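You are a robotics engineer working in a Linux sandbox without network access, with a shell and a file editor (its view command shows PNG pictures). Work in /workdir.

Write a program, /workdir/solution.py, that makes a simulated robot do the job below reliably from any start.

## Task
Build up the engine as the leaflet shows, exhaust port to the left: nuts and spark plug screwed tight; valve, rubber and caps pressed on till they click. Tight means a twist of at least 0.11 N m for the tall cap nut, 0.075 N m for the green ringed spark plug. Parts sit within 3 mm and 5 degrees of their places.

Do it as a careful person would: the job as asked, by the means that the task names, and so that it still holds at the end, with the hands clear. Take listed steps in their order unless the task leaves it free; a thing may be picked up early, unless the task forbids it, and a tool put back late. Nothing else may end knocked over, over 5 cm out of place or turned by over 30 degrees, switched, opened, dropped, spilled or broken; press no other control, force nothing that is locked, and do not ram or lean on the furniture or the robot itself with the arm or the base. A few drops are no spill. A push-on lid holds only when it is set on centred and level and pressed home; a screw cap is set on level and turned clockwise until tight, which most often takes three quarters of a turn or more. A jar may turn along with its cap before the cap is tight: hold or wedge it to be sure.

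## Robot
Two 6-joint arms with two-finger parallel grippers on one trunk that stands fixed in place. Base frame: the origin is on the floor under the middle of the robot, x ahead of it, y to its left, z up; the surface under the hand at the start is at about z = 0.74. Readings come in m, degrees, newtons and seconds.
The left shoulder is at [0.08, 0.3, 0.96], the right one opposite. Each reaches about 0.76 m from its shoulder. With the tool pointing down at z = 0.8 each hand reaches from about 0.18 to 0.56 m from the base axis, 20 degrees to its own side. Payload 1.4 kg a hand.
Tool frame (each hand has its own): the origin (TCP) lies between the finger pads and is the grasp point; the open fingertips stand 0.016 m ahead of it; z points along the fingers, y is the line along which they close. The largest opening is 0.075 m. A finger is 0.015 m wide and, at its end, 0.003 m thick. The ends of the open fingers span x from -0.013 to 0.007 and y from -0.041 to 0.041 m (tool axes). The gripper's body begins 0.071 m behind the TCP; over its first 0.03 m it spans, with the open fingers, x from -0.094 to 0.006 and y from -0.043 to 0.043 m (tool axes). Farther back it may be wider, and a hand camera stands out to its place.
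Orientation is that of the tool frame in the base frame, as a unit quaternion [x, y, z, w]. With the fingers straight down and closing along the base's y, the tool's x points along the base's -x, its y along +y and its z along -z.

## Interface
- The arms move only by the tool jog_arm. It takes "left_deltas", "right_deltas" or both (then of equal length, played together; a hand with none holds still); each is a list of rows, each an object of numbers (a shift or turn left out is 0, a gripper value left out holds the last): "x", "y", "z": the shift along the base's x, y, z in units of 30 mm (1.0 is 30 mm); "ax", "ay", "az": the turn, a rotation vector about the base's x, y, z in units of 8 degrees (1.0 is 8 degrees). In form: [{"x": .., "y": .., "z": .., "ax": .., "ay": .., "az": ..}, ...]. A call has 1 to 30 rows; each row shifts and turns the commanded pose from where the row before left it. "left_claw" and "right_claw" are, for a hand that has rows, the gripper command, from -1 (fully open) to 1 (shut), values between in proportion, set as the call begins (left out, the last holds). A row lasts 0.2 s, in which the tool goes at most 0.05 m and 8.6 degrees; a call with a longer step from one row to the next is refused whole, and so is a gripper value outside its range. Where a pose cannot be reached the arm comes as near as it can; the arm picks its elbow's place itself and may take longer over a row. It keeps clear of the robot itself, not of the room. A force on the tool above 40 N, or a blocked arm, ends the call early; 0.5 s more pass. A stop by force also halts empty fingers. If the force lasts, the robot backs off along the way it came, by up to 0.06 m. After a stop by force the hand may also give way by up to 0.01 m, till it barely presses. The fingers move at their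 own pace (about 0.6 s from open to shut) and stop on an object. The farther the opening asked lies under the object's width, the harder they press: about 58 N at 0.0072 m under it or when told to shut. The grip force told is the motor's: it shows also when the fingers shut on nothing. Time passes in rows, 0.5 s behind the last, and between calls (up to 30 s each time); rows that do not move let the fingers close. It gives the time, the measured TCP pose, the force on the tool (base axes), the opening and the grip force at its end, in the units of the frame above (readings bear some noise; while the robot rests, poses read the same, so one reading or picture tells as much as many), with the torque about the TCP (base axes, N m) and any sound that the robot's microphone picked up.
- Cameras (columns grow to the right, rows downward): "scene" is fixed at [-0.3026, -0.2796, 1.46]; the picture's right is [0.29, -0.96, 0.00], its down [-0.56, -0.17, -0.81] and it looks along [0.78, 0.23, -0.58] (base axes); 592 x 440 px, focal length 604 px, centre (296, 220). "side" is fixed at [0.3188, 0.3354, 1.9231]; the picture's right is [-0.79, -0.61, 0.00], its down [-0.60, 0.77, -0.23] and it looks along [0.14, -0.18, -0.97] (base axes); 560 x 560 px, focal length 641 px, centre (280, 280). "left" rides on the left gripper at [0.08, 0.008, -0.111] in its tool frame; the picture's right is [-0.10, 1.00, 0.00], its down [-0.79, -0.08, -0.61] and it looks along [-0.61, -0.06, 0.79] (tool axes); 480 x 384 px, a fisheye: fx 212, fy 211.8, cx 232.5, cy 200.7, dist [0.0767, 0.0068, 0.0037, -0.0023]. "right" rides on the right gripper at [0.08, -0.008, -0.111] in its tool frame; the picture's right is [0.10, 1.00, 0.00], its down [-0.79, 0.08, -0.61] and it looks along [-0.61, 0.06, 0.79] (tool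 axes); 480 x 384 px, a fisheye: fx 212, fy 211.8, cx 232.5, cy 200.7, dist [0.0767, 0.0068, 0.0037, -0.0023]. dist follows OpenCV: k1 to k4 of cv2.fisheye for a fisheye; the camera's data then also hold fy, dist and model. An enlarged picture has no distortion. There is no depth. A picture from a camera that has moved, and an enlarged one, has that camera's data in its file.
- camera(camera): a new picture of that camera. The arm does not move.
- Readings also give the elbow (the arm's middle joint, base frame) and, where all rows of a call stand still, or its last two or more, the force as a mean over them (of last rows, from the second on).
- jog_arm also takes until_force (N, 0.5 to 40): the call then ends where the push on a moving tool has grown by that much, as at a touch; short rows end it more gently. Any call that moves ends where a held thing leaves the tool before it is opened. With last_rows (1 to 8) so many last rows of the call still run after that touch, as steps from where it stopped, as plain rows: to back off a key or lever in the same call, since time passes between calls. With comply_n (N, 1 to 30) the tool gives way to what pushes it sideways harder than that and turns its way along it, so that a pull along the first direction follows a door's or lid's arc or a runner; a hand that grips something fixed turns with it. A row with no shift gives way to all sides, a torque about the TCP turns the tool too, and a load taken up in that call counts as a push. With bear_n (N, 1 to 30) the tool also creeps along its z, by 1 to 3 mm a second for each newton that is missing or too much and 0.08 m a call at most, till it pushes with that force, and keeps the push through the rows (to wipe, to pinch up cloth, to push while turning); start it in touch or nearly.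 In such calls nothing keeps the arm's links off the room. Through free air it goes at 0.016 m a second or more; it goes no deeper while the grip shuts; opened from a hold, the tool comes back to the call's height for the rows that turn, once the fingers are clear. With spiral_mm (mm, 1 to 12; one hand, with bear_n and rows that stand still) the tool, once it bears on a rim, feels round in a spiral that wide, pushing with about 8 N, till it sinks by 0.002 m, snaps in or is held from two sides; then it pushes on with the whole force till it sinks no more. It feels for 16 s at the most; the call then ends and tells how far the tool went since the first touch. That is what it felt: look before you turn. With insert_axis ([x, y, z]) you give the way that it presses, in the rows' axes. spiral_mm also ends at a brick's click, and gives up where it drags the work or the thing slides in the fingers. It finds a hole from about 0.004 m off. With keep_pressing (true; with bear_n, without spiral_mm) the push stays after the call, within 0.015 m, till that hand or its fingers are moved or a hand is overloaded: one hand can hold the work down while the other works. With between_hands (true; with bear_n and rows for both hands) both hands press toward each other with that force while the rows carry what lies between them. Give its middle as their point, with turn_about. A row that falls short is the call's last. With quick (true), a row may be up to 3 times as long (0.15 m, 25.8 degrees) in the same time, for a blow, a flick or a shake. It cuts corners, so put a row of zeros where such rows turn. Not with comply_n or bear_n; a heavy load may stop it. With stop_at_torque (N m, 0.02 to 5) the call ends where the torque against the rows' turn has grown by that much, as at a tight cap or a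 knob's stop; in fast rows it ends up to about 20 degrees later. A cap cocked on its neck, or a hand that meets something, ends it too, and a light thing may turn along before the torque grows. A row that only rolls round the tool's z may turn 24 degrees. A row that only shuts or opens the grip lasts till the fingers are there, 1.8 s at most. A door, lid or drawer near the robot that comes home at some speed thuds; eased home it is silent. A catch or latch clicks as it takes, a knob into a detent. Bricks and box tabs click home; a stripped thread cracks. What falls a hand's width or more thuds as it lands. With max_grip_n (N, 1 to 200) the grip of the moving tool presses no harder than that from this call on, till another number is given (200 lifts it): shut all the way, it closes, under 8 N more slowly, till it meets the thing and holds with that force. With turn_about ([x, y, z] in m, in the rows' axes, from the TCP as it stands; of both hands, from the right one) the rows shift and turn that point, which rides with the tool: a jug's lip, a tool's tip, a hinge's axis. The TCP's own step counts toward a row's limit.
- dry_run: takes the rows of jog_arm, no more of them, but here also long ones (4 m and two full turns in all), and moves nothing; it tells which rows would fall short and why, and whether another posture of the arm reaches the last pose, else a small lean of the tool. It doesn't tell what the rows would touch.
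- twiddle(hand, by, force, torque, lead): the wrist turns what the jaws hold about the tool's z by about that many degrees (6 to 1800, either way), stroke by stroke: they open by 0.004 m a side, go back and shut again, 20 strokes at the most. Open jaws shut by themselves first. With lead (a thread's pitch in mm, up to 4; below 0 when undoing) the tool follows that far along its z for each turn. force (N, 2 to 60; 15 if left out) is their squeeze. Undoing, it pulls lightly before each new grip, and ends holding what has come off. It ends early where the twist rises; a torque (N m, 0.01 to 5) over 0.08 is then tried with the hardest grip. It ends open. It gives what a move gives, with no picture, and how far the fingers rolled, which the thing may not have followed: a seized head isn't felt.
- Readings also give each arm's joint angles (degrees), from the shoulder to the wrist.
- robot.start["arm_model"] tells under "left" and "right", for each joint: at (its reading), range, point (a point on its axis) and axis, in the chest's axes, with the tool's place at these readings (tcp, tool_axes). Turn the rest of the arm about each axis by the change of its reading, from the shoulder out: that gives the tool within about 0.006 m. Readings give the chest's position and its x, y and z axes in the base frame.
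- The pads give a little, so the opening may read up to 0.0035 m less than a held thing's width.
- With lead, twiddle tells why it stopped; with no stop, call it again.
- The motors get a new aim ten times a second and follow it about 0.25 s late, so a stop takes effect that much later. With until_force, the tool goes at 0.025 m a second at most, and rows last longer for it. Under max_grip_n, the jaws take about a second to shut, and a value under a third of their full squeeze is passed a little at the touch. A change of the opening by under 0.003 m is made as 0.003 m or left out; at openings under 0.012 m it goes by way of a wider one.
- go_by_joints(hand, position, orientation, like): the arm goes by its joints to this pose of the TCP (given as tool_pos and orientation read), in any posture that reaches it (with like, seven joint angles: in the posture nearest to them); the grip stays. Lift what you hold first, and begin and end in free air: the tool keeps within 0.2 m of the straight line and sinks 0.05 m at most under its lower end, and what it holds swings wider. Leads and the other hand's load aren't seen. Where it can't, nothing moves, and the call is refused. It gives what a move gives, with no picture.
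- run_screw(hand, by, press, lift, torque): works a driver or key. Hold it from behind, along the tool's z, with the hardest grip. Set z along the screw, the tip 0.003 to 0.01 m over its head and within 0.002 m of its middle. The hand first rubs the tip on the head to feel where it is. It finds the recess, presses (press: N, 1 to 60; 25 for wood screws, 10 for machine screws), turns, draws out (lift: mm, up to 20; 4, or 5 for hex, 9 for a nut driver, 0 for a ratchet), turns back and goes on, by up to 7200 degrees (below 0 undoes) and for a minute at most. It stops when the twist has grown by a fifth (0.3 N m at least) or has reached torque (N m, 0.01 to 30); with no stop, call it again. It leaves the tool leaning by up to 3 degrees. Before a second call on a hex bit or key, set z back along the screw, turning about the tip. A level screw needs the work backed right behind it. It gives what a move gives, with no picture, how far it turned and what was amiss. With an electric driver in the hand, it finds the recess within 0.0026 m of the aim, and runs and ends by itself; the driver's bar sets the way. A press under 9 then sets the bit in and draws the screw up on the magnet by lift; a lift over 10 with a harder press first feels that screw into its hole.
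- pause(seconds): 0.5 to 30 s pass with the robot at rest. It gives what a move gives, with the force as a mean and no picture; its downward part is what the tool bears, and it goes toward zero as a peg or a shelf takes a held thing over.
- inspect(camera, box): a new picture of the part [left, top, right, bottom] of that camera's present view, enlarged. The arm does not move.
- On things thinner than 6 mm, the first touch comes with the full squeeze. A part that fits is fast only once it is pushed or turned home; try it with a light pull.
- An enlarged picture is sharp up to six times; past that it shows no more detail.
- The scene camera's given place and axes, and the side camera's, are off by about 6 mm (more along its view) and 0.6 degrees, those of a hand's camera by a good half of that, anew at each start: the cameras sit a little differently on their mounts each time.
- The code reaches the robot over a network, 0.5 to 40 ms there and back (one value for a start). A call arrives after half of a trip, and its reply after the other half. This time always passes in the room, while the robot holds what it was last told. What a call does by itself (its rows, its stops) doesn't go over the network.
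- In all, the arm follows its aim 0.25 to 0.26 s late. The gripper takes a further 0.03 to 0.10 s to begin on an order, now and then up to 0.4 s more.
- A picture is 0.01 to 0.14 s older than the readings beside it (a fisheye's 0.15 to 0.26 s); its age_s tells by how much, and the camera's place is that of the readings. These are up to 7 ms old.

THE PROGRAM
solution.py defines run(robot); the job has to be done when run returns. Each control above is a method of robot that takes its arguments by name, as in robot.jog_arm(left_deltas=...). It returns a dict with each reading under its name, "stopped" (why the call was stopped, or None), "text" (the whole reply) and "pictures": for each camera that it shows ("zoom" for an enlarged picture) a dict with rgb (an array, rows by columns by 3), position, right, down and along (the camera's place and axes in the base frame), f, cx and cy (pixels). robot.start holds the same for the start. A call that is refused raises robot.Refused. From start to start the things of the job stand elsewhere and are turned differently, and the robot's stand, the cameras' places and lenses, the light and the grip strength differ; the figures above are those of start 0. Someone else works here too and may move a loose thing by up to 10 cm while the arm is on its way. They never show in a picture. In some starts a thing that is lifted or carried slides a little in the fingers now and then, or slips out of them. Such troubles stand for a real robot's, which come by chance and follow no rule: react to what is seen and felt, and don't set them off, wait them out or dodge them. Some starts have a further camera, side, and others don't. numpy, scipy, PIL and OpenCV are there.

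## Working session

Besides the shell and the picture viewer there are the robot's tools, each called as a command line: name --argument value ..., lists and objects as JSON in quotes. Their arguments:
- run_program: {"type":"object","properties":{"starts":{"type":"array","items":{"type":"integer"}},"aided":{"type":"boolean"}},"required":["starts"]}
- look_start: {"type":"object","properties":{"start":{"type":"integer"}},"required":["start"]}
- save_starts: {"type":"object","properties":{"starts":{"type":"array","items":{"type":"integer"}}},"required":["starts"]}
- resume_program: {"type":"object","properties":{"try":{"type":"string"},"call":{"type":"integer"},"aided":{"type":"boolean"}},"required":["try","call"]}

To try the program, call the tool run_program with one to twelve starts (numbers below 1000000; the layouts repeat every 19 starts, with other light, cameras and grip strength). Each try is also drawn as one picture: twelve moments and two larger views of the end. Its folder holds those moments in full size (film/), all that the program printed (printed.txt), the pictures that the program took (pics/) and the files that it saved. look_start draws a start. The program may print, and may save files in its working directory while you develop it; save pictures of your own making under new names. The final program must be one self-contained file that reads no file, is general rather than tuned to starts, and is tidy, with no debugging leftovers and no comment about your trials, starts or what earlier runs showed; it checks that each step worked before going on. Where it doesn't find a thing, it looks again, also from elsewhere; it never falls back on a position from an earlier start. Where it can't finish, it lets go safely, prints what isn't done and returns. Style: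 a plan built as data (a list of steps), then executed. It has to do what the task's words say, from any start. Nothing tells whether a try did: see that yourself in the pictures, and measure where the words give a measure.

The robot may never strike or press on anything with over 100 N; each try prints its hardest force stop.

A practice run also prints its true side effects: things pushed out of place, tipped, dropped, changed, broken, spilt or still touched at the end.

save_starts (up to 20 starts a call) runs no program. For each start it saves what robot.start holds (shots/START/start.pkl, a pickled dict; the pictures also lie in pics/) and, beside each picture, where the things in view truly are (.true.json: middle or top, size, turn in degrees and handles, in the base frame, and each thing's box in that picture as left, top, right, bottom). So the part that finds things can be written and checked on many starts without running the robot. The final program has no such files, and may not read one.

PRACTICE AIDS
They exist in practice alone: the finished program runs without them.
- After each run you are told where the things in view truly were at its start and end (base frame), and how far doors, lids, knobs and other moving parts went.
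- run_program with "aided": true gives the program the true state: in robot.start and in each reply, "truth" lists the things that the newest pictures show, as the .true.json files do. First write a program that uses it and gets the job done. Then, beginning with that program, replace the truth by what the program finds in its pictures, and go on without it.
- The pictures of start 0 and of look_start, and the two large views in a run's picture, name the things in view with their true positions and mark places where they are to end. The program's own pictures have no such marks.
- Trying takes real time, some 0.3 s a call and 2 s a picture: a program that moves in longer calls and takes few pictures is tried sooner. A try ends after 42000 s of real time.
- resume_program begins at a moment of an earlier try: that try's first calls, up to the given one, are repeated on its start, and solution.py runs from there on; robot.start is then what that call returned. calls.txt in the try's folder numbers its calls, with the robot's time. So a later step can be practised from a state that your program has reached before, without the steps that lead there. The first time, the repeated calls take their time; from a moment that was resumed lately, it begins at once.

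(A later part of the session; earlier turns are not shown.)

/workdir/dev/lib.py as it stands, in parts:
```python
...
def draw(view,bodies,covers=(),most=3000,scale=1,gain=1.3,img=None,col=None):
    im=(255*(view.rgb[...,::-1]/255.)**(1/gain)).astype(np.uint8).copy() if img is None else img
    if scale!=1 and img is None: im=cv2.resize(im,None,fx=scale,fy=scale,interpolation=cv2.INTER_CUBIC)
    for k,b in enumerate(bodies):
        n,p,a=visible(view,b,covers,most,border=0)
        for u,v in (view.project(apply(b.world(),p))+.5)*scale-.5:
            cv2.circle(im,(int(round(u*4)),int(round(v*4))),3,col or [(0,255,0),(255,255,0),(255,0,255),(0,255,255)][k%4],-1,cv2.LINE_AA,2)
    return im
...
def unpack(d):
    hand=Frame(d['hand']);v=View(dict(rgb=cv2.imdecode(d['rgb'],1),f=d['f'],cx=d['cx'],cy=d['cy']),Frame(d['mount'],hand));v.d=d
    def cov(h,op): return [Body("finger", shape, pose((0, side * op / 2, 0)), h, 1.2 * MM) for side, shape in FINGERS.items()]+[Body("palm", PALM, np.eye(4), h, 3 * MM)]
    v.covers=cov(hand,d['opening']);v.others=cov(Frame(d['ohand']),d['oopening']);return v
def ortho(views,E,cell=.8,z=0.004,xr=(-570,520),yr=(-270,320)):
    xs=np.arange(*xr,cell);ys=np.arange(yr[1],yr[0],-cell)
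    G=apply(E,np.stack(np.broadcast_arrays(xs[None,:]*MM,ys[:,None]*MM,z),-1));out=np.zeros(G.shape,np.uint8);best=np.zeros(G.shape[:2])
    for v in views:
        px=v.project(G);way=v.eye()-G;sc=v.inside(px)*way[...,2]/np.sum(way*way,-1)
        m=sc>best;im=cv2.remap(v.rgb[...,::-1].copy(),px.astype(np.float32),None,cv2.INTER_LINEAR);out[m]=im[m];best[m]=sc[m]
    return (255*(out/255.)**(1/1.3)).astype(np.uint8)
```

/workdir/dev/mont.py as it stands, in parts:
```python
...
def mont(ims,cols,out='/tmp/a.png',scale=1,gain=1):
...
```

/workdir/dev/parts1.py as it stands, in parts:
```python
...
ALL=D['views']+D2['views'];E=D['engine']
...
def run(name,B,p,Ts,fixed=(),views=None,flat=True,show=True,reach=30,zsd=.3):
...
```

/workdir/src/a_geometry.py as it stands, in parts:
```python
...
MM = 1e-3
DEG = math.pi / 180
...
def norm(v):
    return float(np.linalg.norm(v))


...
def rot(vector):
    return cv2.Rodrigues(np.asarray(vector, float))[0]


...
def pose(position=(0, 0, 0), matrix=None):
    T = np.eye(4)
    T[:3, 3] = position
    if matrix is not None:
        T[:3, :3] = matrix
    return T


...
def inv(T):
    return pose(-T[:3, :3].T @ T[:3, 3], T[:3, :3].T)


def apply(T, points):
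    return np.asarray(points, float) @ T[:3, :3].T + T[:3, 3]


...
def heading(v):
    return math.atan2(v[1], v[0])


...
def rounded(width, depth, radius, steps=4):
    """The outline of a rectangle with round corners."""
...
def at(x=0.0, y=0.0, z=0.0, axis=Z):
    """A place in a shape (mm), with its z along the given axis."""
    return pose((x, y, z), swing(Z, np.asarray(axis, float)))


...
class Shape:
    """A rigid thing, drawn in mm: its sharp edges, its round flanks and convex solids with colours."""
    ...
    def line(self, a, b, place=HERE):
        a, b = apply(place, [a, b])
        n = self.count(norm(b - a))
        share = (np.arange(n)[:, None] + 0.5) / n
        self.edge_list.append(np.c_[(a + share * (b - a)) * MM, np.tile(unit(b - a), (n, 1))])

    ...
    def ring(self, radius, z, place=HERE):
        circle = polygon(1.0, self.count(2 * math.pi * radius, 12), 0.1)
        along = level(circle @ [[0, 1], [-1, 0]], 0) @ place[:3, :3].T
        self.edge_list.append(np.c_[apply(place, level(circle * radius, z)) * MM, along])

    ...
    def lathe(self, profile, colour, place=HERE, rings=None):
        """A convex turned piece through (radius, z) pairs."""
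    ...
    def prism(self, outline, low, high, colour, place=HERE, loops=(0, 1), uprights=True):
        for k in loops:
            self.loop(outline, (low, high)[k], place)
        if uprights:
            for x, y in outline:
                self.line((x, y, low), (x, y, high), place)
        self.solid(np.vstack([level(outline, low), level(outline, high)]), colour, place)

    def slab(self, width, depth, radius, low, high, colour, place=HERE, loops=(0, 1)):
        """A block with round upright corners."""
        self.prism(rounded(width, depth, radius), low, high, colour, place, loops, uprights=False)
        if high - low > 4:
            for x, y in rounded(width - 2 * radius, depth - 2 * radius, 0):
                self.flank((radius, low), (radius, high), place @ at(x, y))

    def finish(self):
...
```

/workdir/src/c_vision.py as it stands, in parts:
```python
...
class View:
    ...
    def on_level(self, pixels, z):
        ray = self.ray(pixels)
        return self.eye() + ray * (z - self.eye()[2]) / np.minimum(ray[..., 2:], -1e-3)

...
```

View /tmp/a.png

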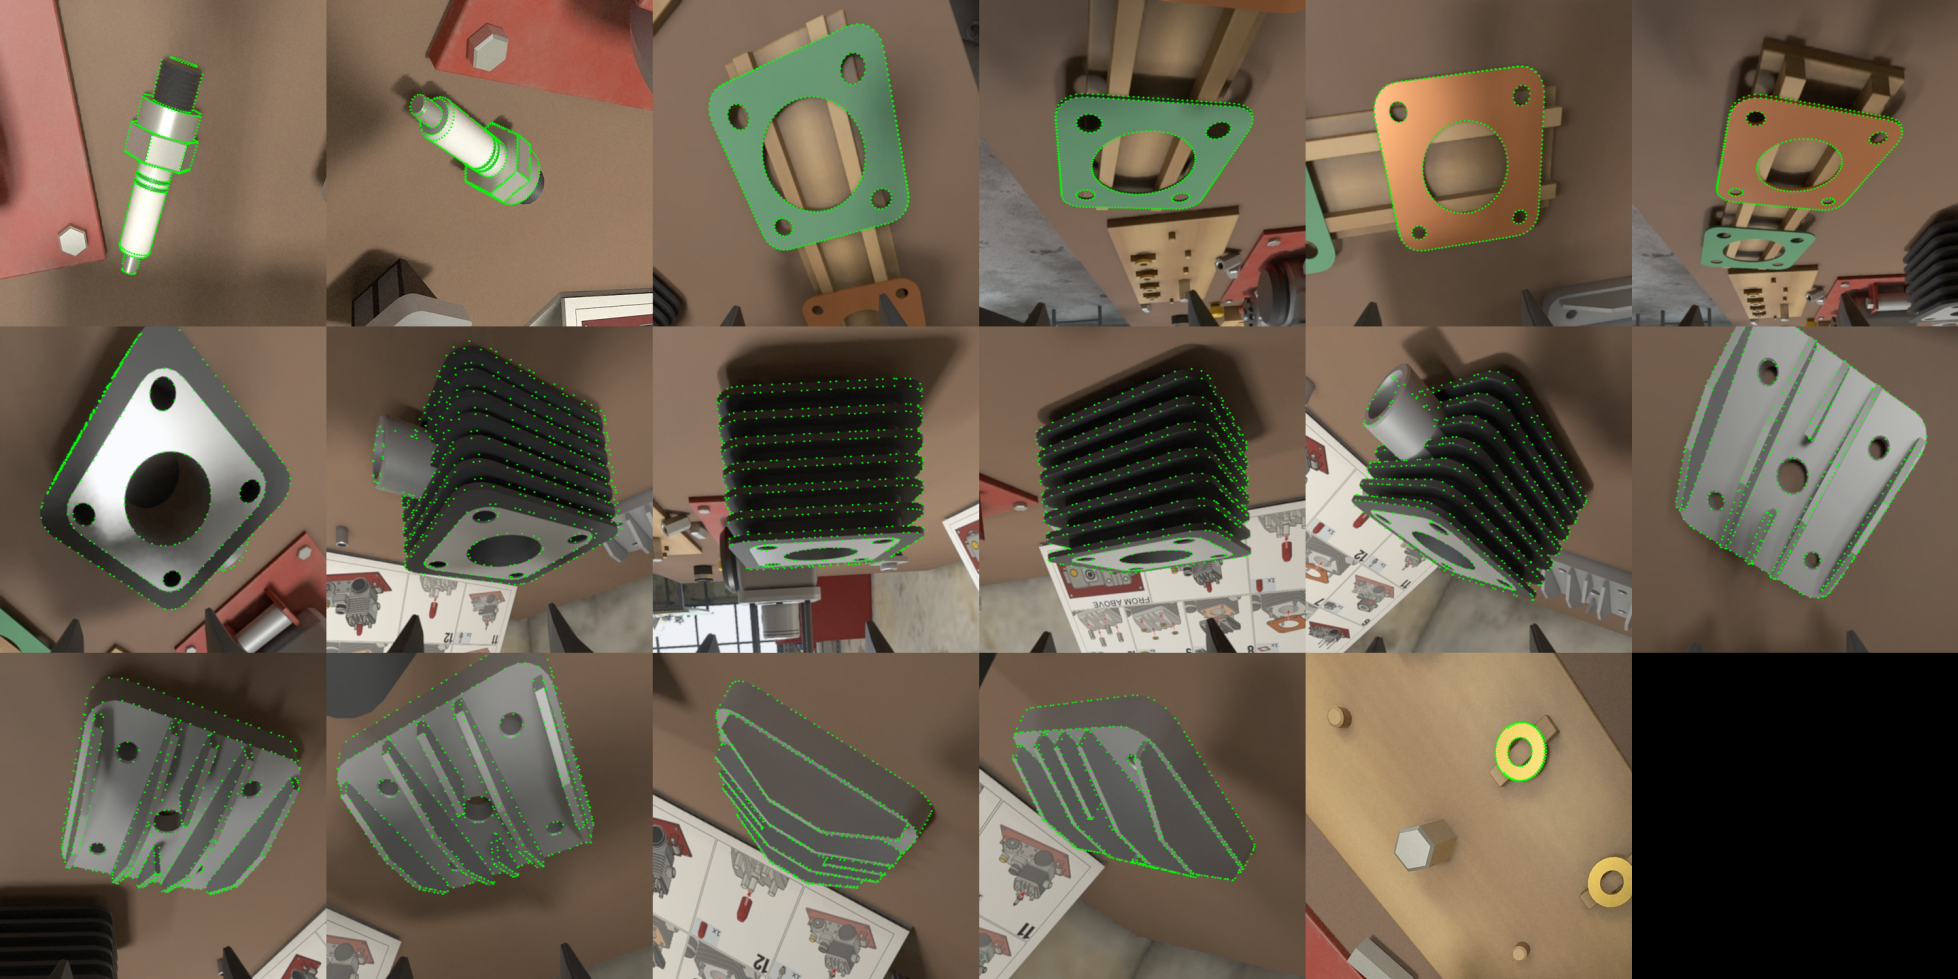

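```bash
cd /workdir/dev; export OMP_NUM_THREADS=1 OPENBLAS_NUM_THREADS=1; cat > parts3.py <<'EOF'
from parts1 import *
def grid(im,xr,yr,c,st=20):
    for x in range(int(np.ceil(xr[0]/st))*st,xr[1],st):
        u=int((x-xr[0])/c);cv2.line(im,(u,0),(u,8),(0,255,255),1);cv2.putText(im,str(x),(u-10,20),0,.35,(0,255,255),1)
    for y in range(int(np.ceil(yr[0]/st))*st,yr[1],st):
        v=int((yr[1]-y)/c);cv2.line(im,(0,v),(8,v),(0,255,255),1);cv2.putText(im,str(y),(10,v+4),0,.35,(0,255,255),1)
    return im
ims=[]
for ks,z,xr,yr in (([91,71],9,(-160,180),(-240,-70)),([101,111],14,(-430,-90),(-240,-70)),([81],30,(200,540),(-70,130))):
    ims.append(grid(ortho([unpack(ALL[k]) for k in ks],E,.4,z*MM,xr,yr),xr,yr,.4))
ims.append(draw(unpack(ALL[74]),[]))
mont(ims,2)
EOF
python3 parts3.py
```

```text
(no output)
```

View /tmp/a.png

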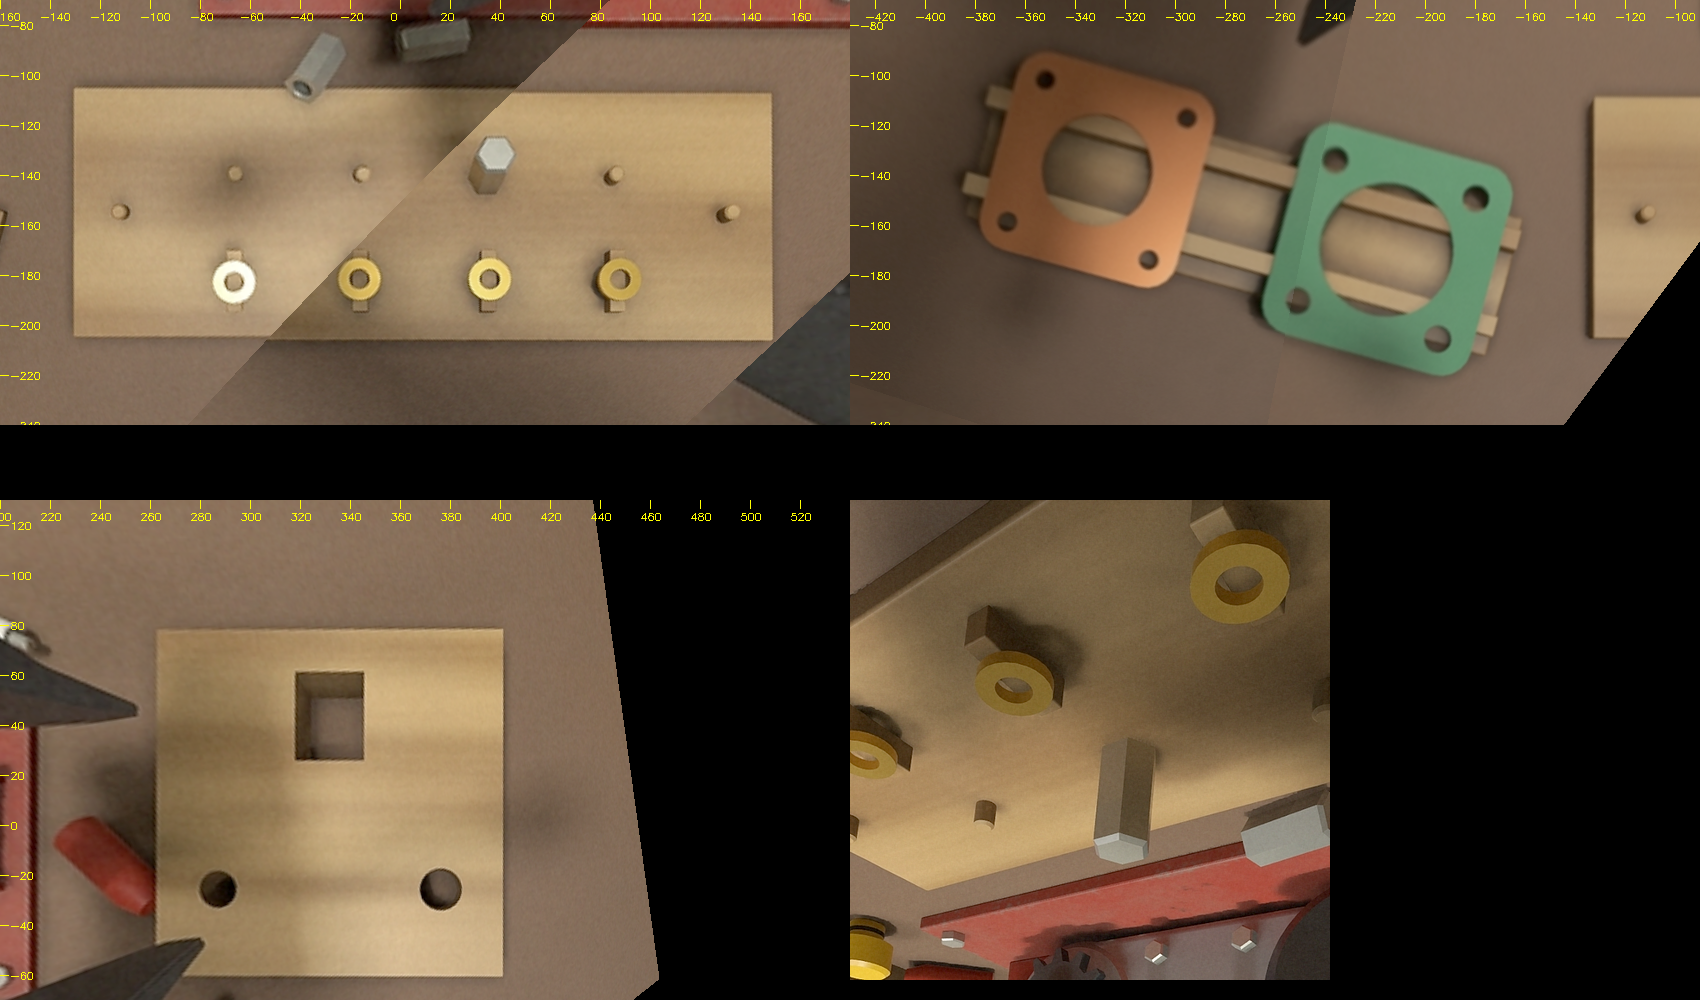

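```bash
cd /workdir/dev; export OMP_NUM_THREADS=1 OPENBLAS_NUM_THREADS=1; cat > parts4.py <<'EOF'
from parts1 import *
e=lambda x,y,z=0,yaw=0: E@pose(np.array([x,y,z])*MM,rot(Z*yaw*DEG))
def board(p):
    p=NS(**p);s=Shape(3);s.prism(rounded(p.W,p.D,0),0,p.h,'w');s.spacing=1.
    for x in (-75,-25,25,75):
        s.lathe([(p.r,p.h),(p.r,p.ph)],'w',at(x,p.y1));s.prism(rounded(p.rw,p.rl,0),p.h,p.rh,'w',at(x,p.y2))
        s.lathe([(8,p.rh),(8,p.rh+2.5)],'w',at(x,p.y2));s.ring(3.9,p.rh+2.5,at(x,p.y2))
    for x in (-p.x3,p.x3): s.lathe([(p.r,p.h),(p.r,p.ph)],'w',at(x,p.y3))
    return s.finish()
def rack(p):
    p=NS(**p);s=Shape(2);s.prism(rounded(p.W,p.D,0),0,p.h,'w')
    for y in (-p.y,p.y): s.prism(rounded(p.rl,p.rw,0),p.h,p.rh,'w',at(0,y))
    s.slab(86,86,12,p.rh,p.rh+1.5,'g',at(p.xa));s.slab(80,80,12,p.rh,p.rh+1.5,'g',at(p.xb))
    return s.finish()
ims=[]
ims+=run('board',board,dict(W=280,D=100,h=8,r=2.7,ph=14,y1=15,y2=-27,rw=6,rl=24,rh=15,x3=120,y3=0),[e(9,-155)],views=[70,72,74,76,71,90,92,94,96,91])[0][:6]
ims+=run('rack',rack,dict(W=210,D=54,h=4,y=18,rl=210,rw=8,rh=14,xa=60,xb=-60),[e(-272.9,-154.7,0,-15.5)],views=[100,102,104,108,110,112,118])[0][:6]
ims+=run('block',block,dict(W=140,D=140,h=30,w=27.5,d=35.5,x0=0,y0=35,r1=7.4,x1=-45,y1=-35,r2=8.4,x2=45,y2=-35),[e(332,9)],views=[80,82,84,86,88])[0]
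mont(ims,6,scale=.68)
EOF
python3 parts4.py
```

```text
rms 0.45 W=278.95, D=99.04, h=7.97, r=2.97, ph=14.30, y1=15.07, y2=-26.88, rw=5.78, rl=23.82, rh=15.01, x3=120.04, y3=0.08
    board m0 0.41 pos [ 332.67 -101.02  740.44] eng [   8.51 -154.75    0.44] yaw -90.8 [0.87, 0.91, 0.87, 0.89, 0.96, 0.94, 0.94, 0.95, 0.9, 0.97] hand err [1.6, 0.9, 0.6, 2.1, 1.5, 0.6, 1.5, 1.3, 1.5, 0.5]
rms 0.47 W=209.75, D=58.68, h=4.34, y=17.96, rl=208.36, rw=7.77, rh=13.90, xa=61.18, xb=-58.58
    rack m0 0.53 pos [336.91 181.4  740.15] eng [-273.93 -154.29    0.15] yaw -105.9 [0.96, 0.94, 0.89, 0.82, 0.93, 0.86, 0.86] hand err [0.5, 0.5, 1.2, 1.5, 0.7, 0.9, 1.1]
rms 0.16 W=139.92, D=139.94, h=28.02, w=27.85, d=35.77, x0=-0.03, y0=34.99, r1=7.44, x1=-44.95, y1=-34.92, r2=8.42, x2=44.94, y2=-34.94
    block m0 0.61 pos [ 491.96 -425.85  740.15] eng [331.19   8.88   0.15] yaw -90.8 [1.0, 0.97, 0.96, 0.96, 0.99] hand err [0.6, 0.3, 1.2, 0.7, 0.8]
```

View /tmp/a.png

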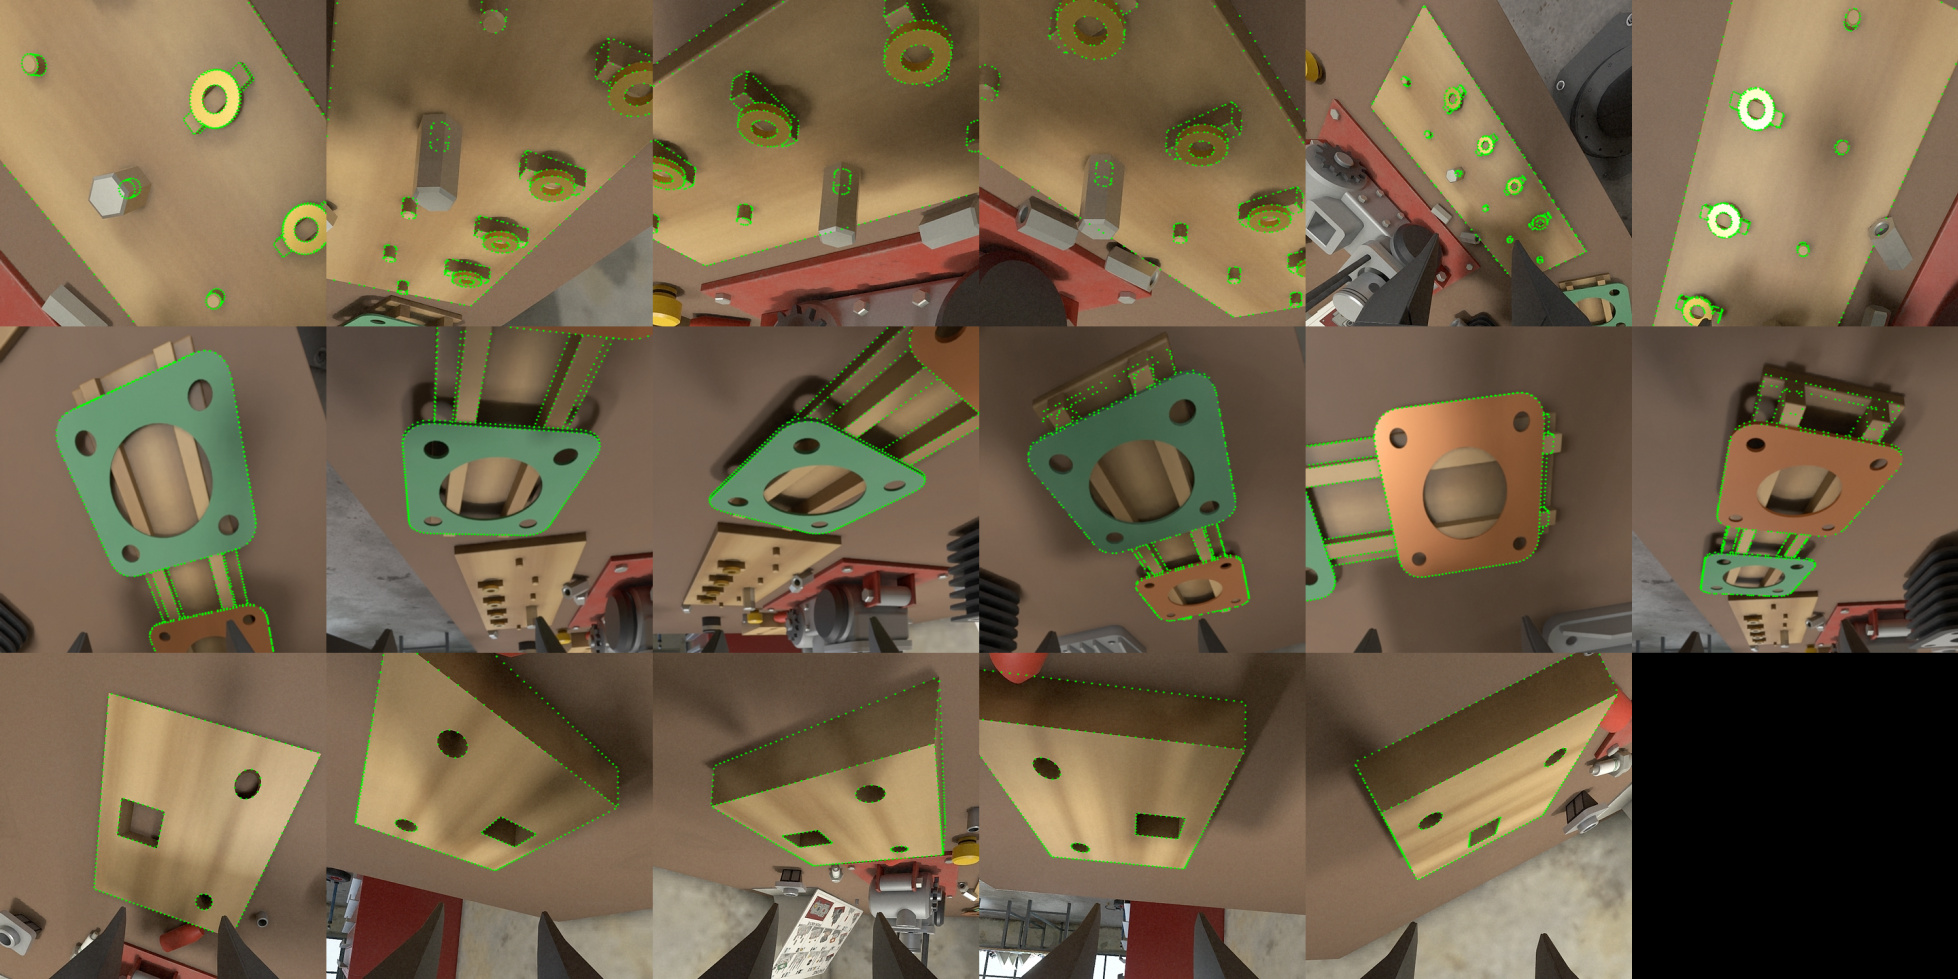

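```bash
cd /workdir/dev; export OMP_NUM_THREADS=1 OPENBLAS_NUM_THREADS=1; cat > parts5.py <<'EOF'
from parts1 import *
ims=[draw(unpack(ALL[k]),[]) for k in (25,27,127,139,145,146)]
ims+=[cv2.imread('../shots/9/pics/000_side.png'),cv2.imread('../shots/9/pics/000_scene.png')]
mont(ims,4,scale=.8)
EOF
python3 parts5.py
```

```text
(no output)
```

View /tmp/a.png

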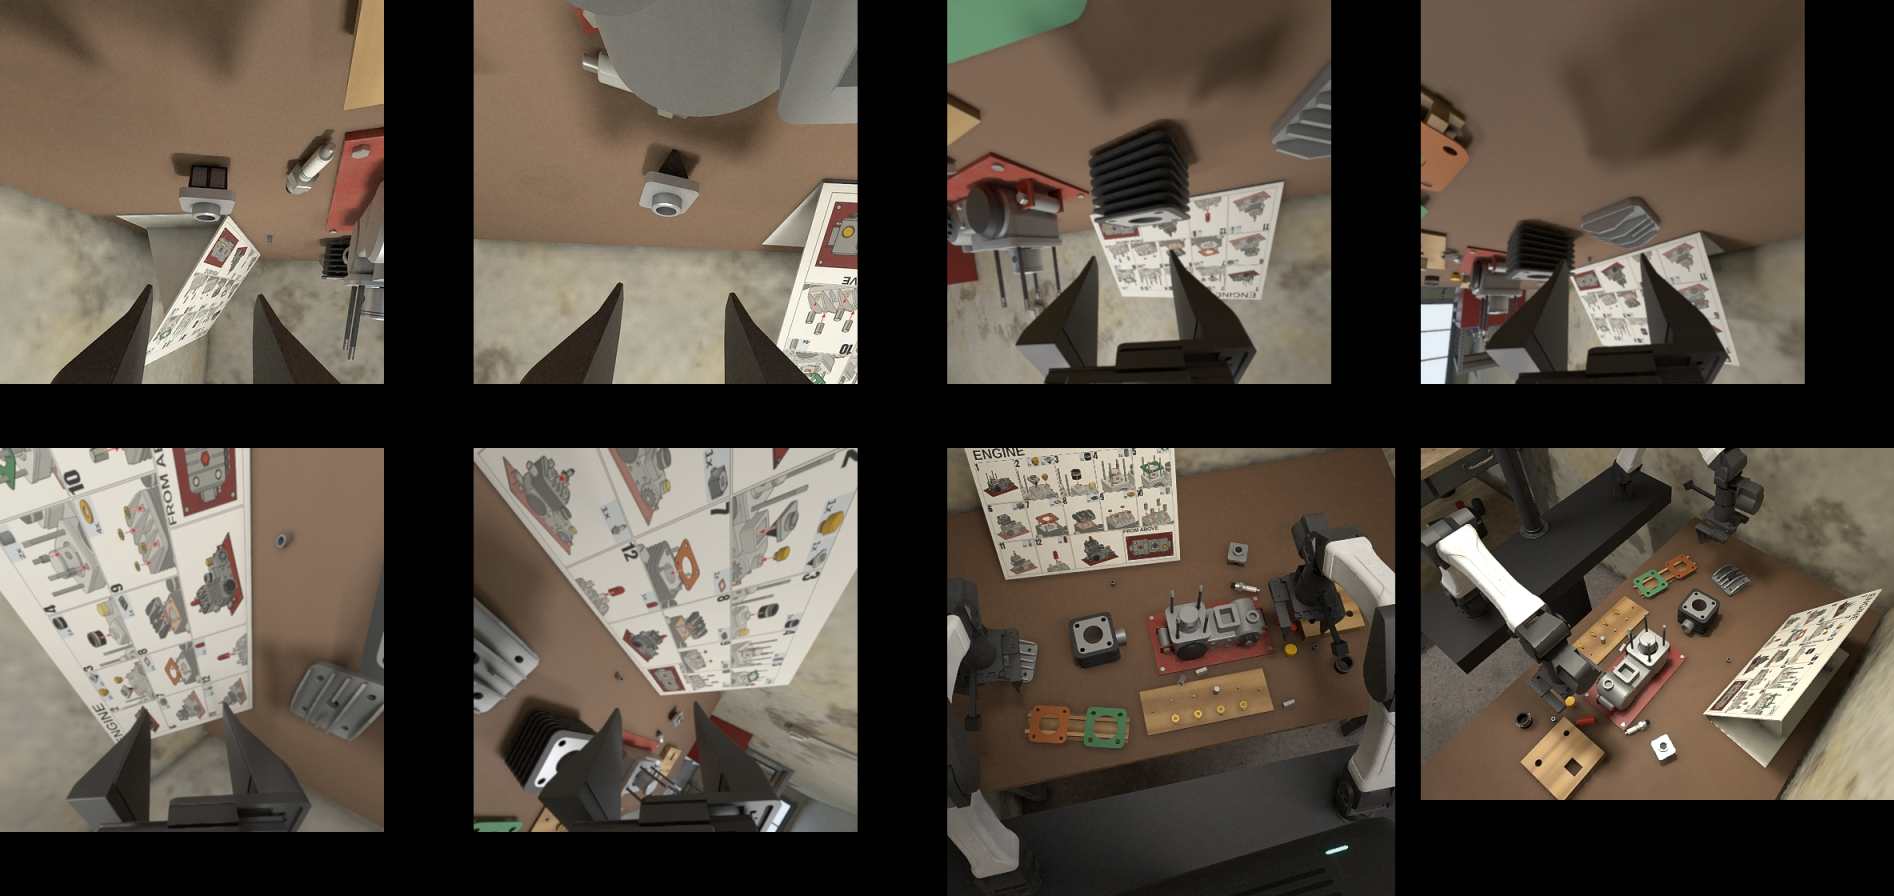

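```bash
cd /workdir/dev; export OMP_NUM_THREADS=1 OPENBLAS_NUM_THREADS=1; cat > parts5.py <<'EOF'
from parts1 import *
v=unpack(ALL[127]);a,b=apply(inv(E),v.on_level(np.array([[420,226],[182,271.]]),.743))*1000;print(a,b,norm(a-b))
v=unpack(ALL[139]);print(apply(inv(E),v.on_level(np.array([[(1700-1421)/.8,232/.8],[(1570-1421)/.8,272/.8]]),.743))*1000)
e=lambda x,y,z=0,yaw=0: E@pose(np.array([x,y,z])*MM,rot(Z*yaw*DEG))
def leaf(p):
    p=NS(**p);s=Shape(5);P=pose((0,0,p.z),rot(X*p.a*DEG))@pose((0,p.L/2,0));s.prism(rounded(p.W,p.L,0),-2,0,'w',P,loops=(1,),uprights=False)
    return s.finish()
m=(a+b)/2
ims=run('leaf',leaf,dict(W=norm(a-b),L=290,a=60,z=3),[e(m[0],m[1],0,heading(b-a)/DEG)],views=[25,27,127,139,145,146,125,84])[0]
mont(ims,4,scale=.8)
EOF
python3 parts5.py
```

```text
[-394.97  259.02    3.  ] [ 58.36 258.37   3.  ] 453.33243568286105
[[-387.27  255.11    3.  ]
 [  29.97  219.53    3.  ]]
rms 0.70 W=441.98, L=278.23, a=60.87, z=-0.60
    leaf m0 0.49 pos [722.58  72.21 739.97] eng [-169.92  232.8    -0.03] yaw -92.7 [0.79, 0.31, 0.81, 0.94, 0.9, 0.83, 0.85, 0.86] hand err [0.8, 3.5, 1.7, 3.7, 3.4, 2.7, 1.0, 2.7]
```

View /tmp/a.png

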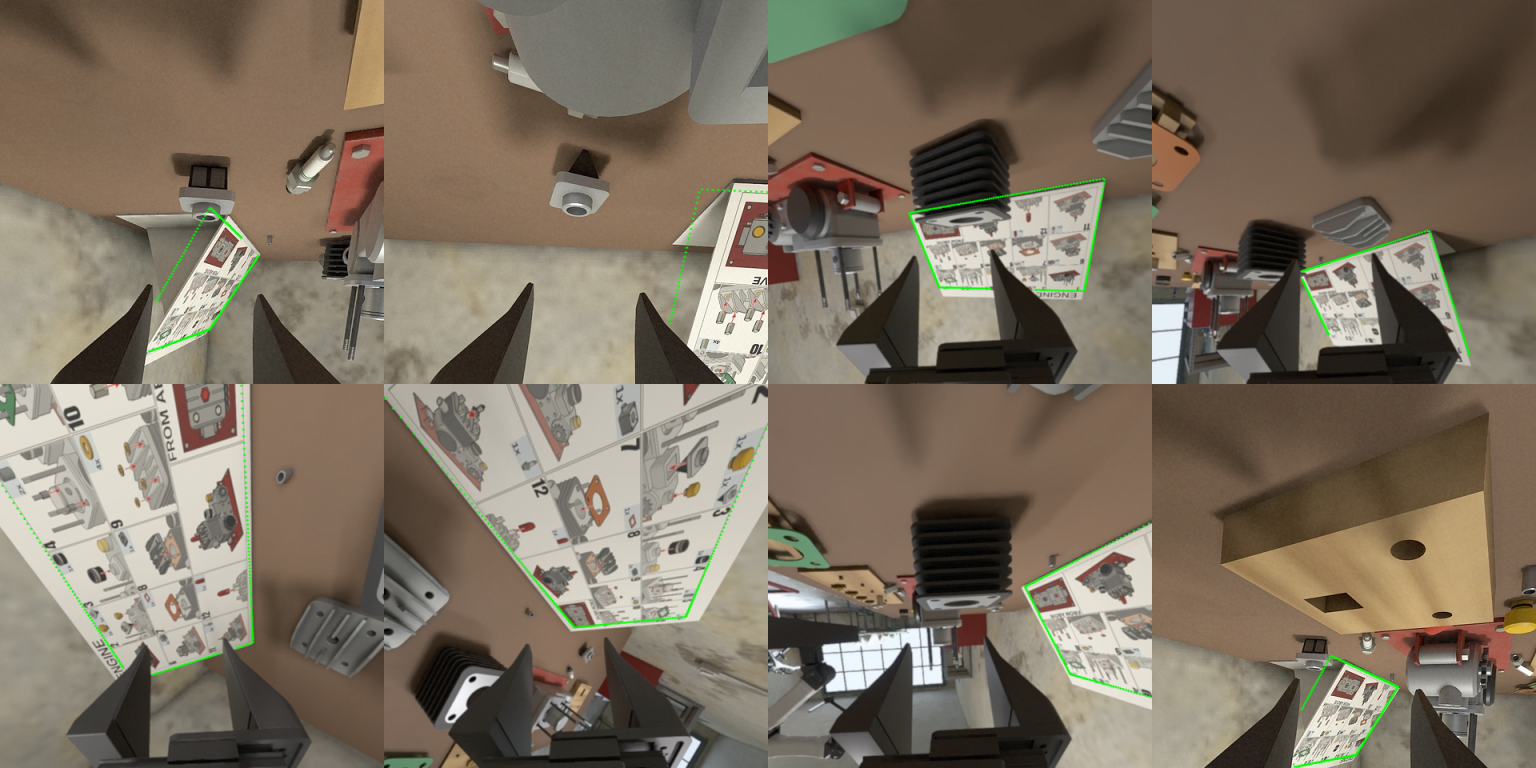

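```bash
cd /workdir/dev; export OMP_NUM_THREADS=1 OPENBLAS_NUM_THREADS=1; sed -i 's/dict(W=norm(a-b),L=290,a=60,z=3),\[e(m\[0\],m\[1\],0,heading(b-a)\/DEG)\]/dict(W=420,L=306,a=61,z=2),[e(-181,236,0,-2.4)]/' parts5.py; python3 parts5.py
```

```text
[-394.97  259.02    3.  ] [ 58.36 258.37   3.  ] 453.33243568286105
[[-387.27  255.11    3.  ]
 [  29.97  219.53    3.  ]]
rms 0.17 W=419.90, L=300.28, a=60.22, z=6.53
    leaf m0 0.60 pos [710.3   83.91 739.97] eng [-181.45  220.37   -0.03] yaw -95.0 [1.0, 1.0, 0.88, 1.0, 1.0, 1.0, 1.0, 1.0] hand err [3.3, 0.5, 2.9, 1.1, 0.9, 0.9, 0.6, 4.0]
```

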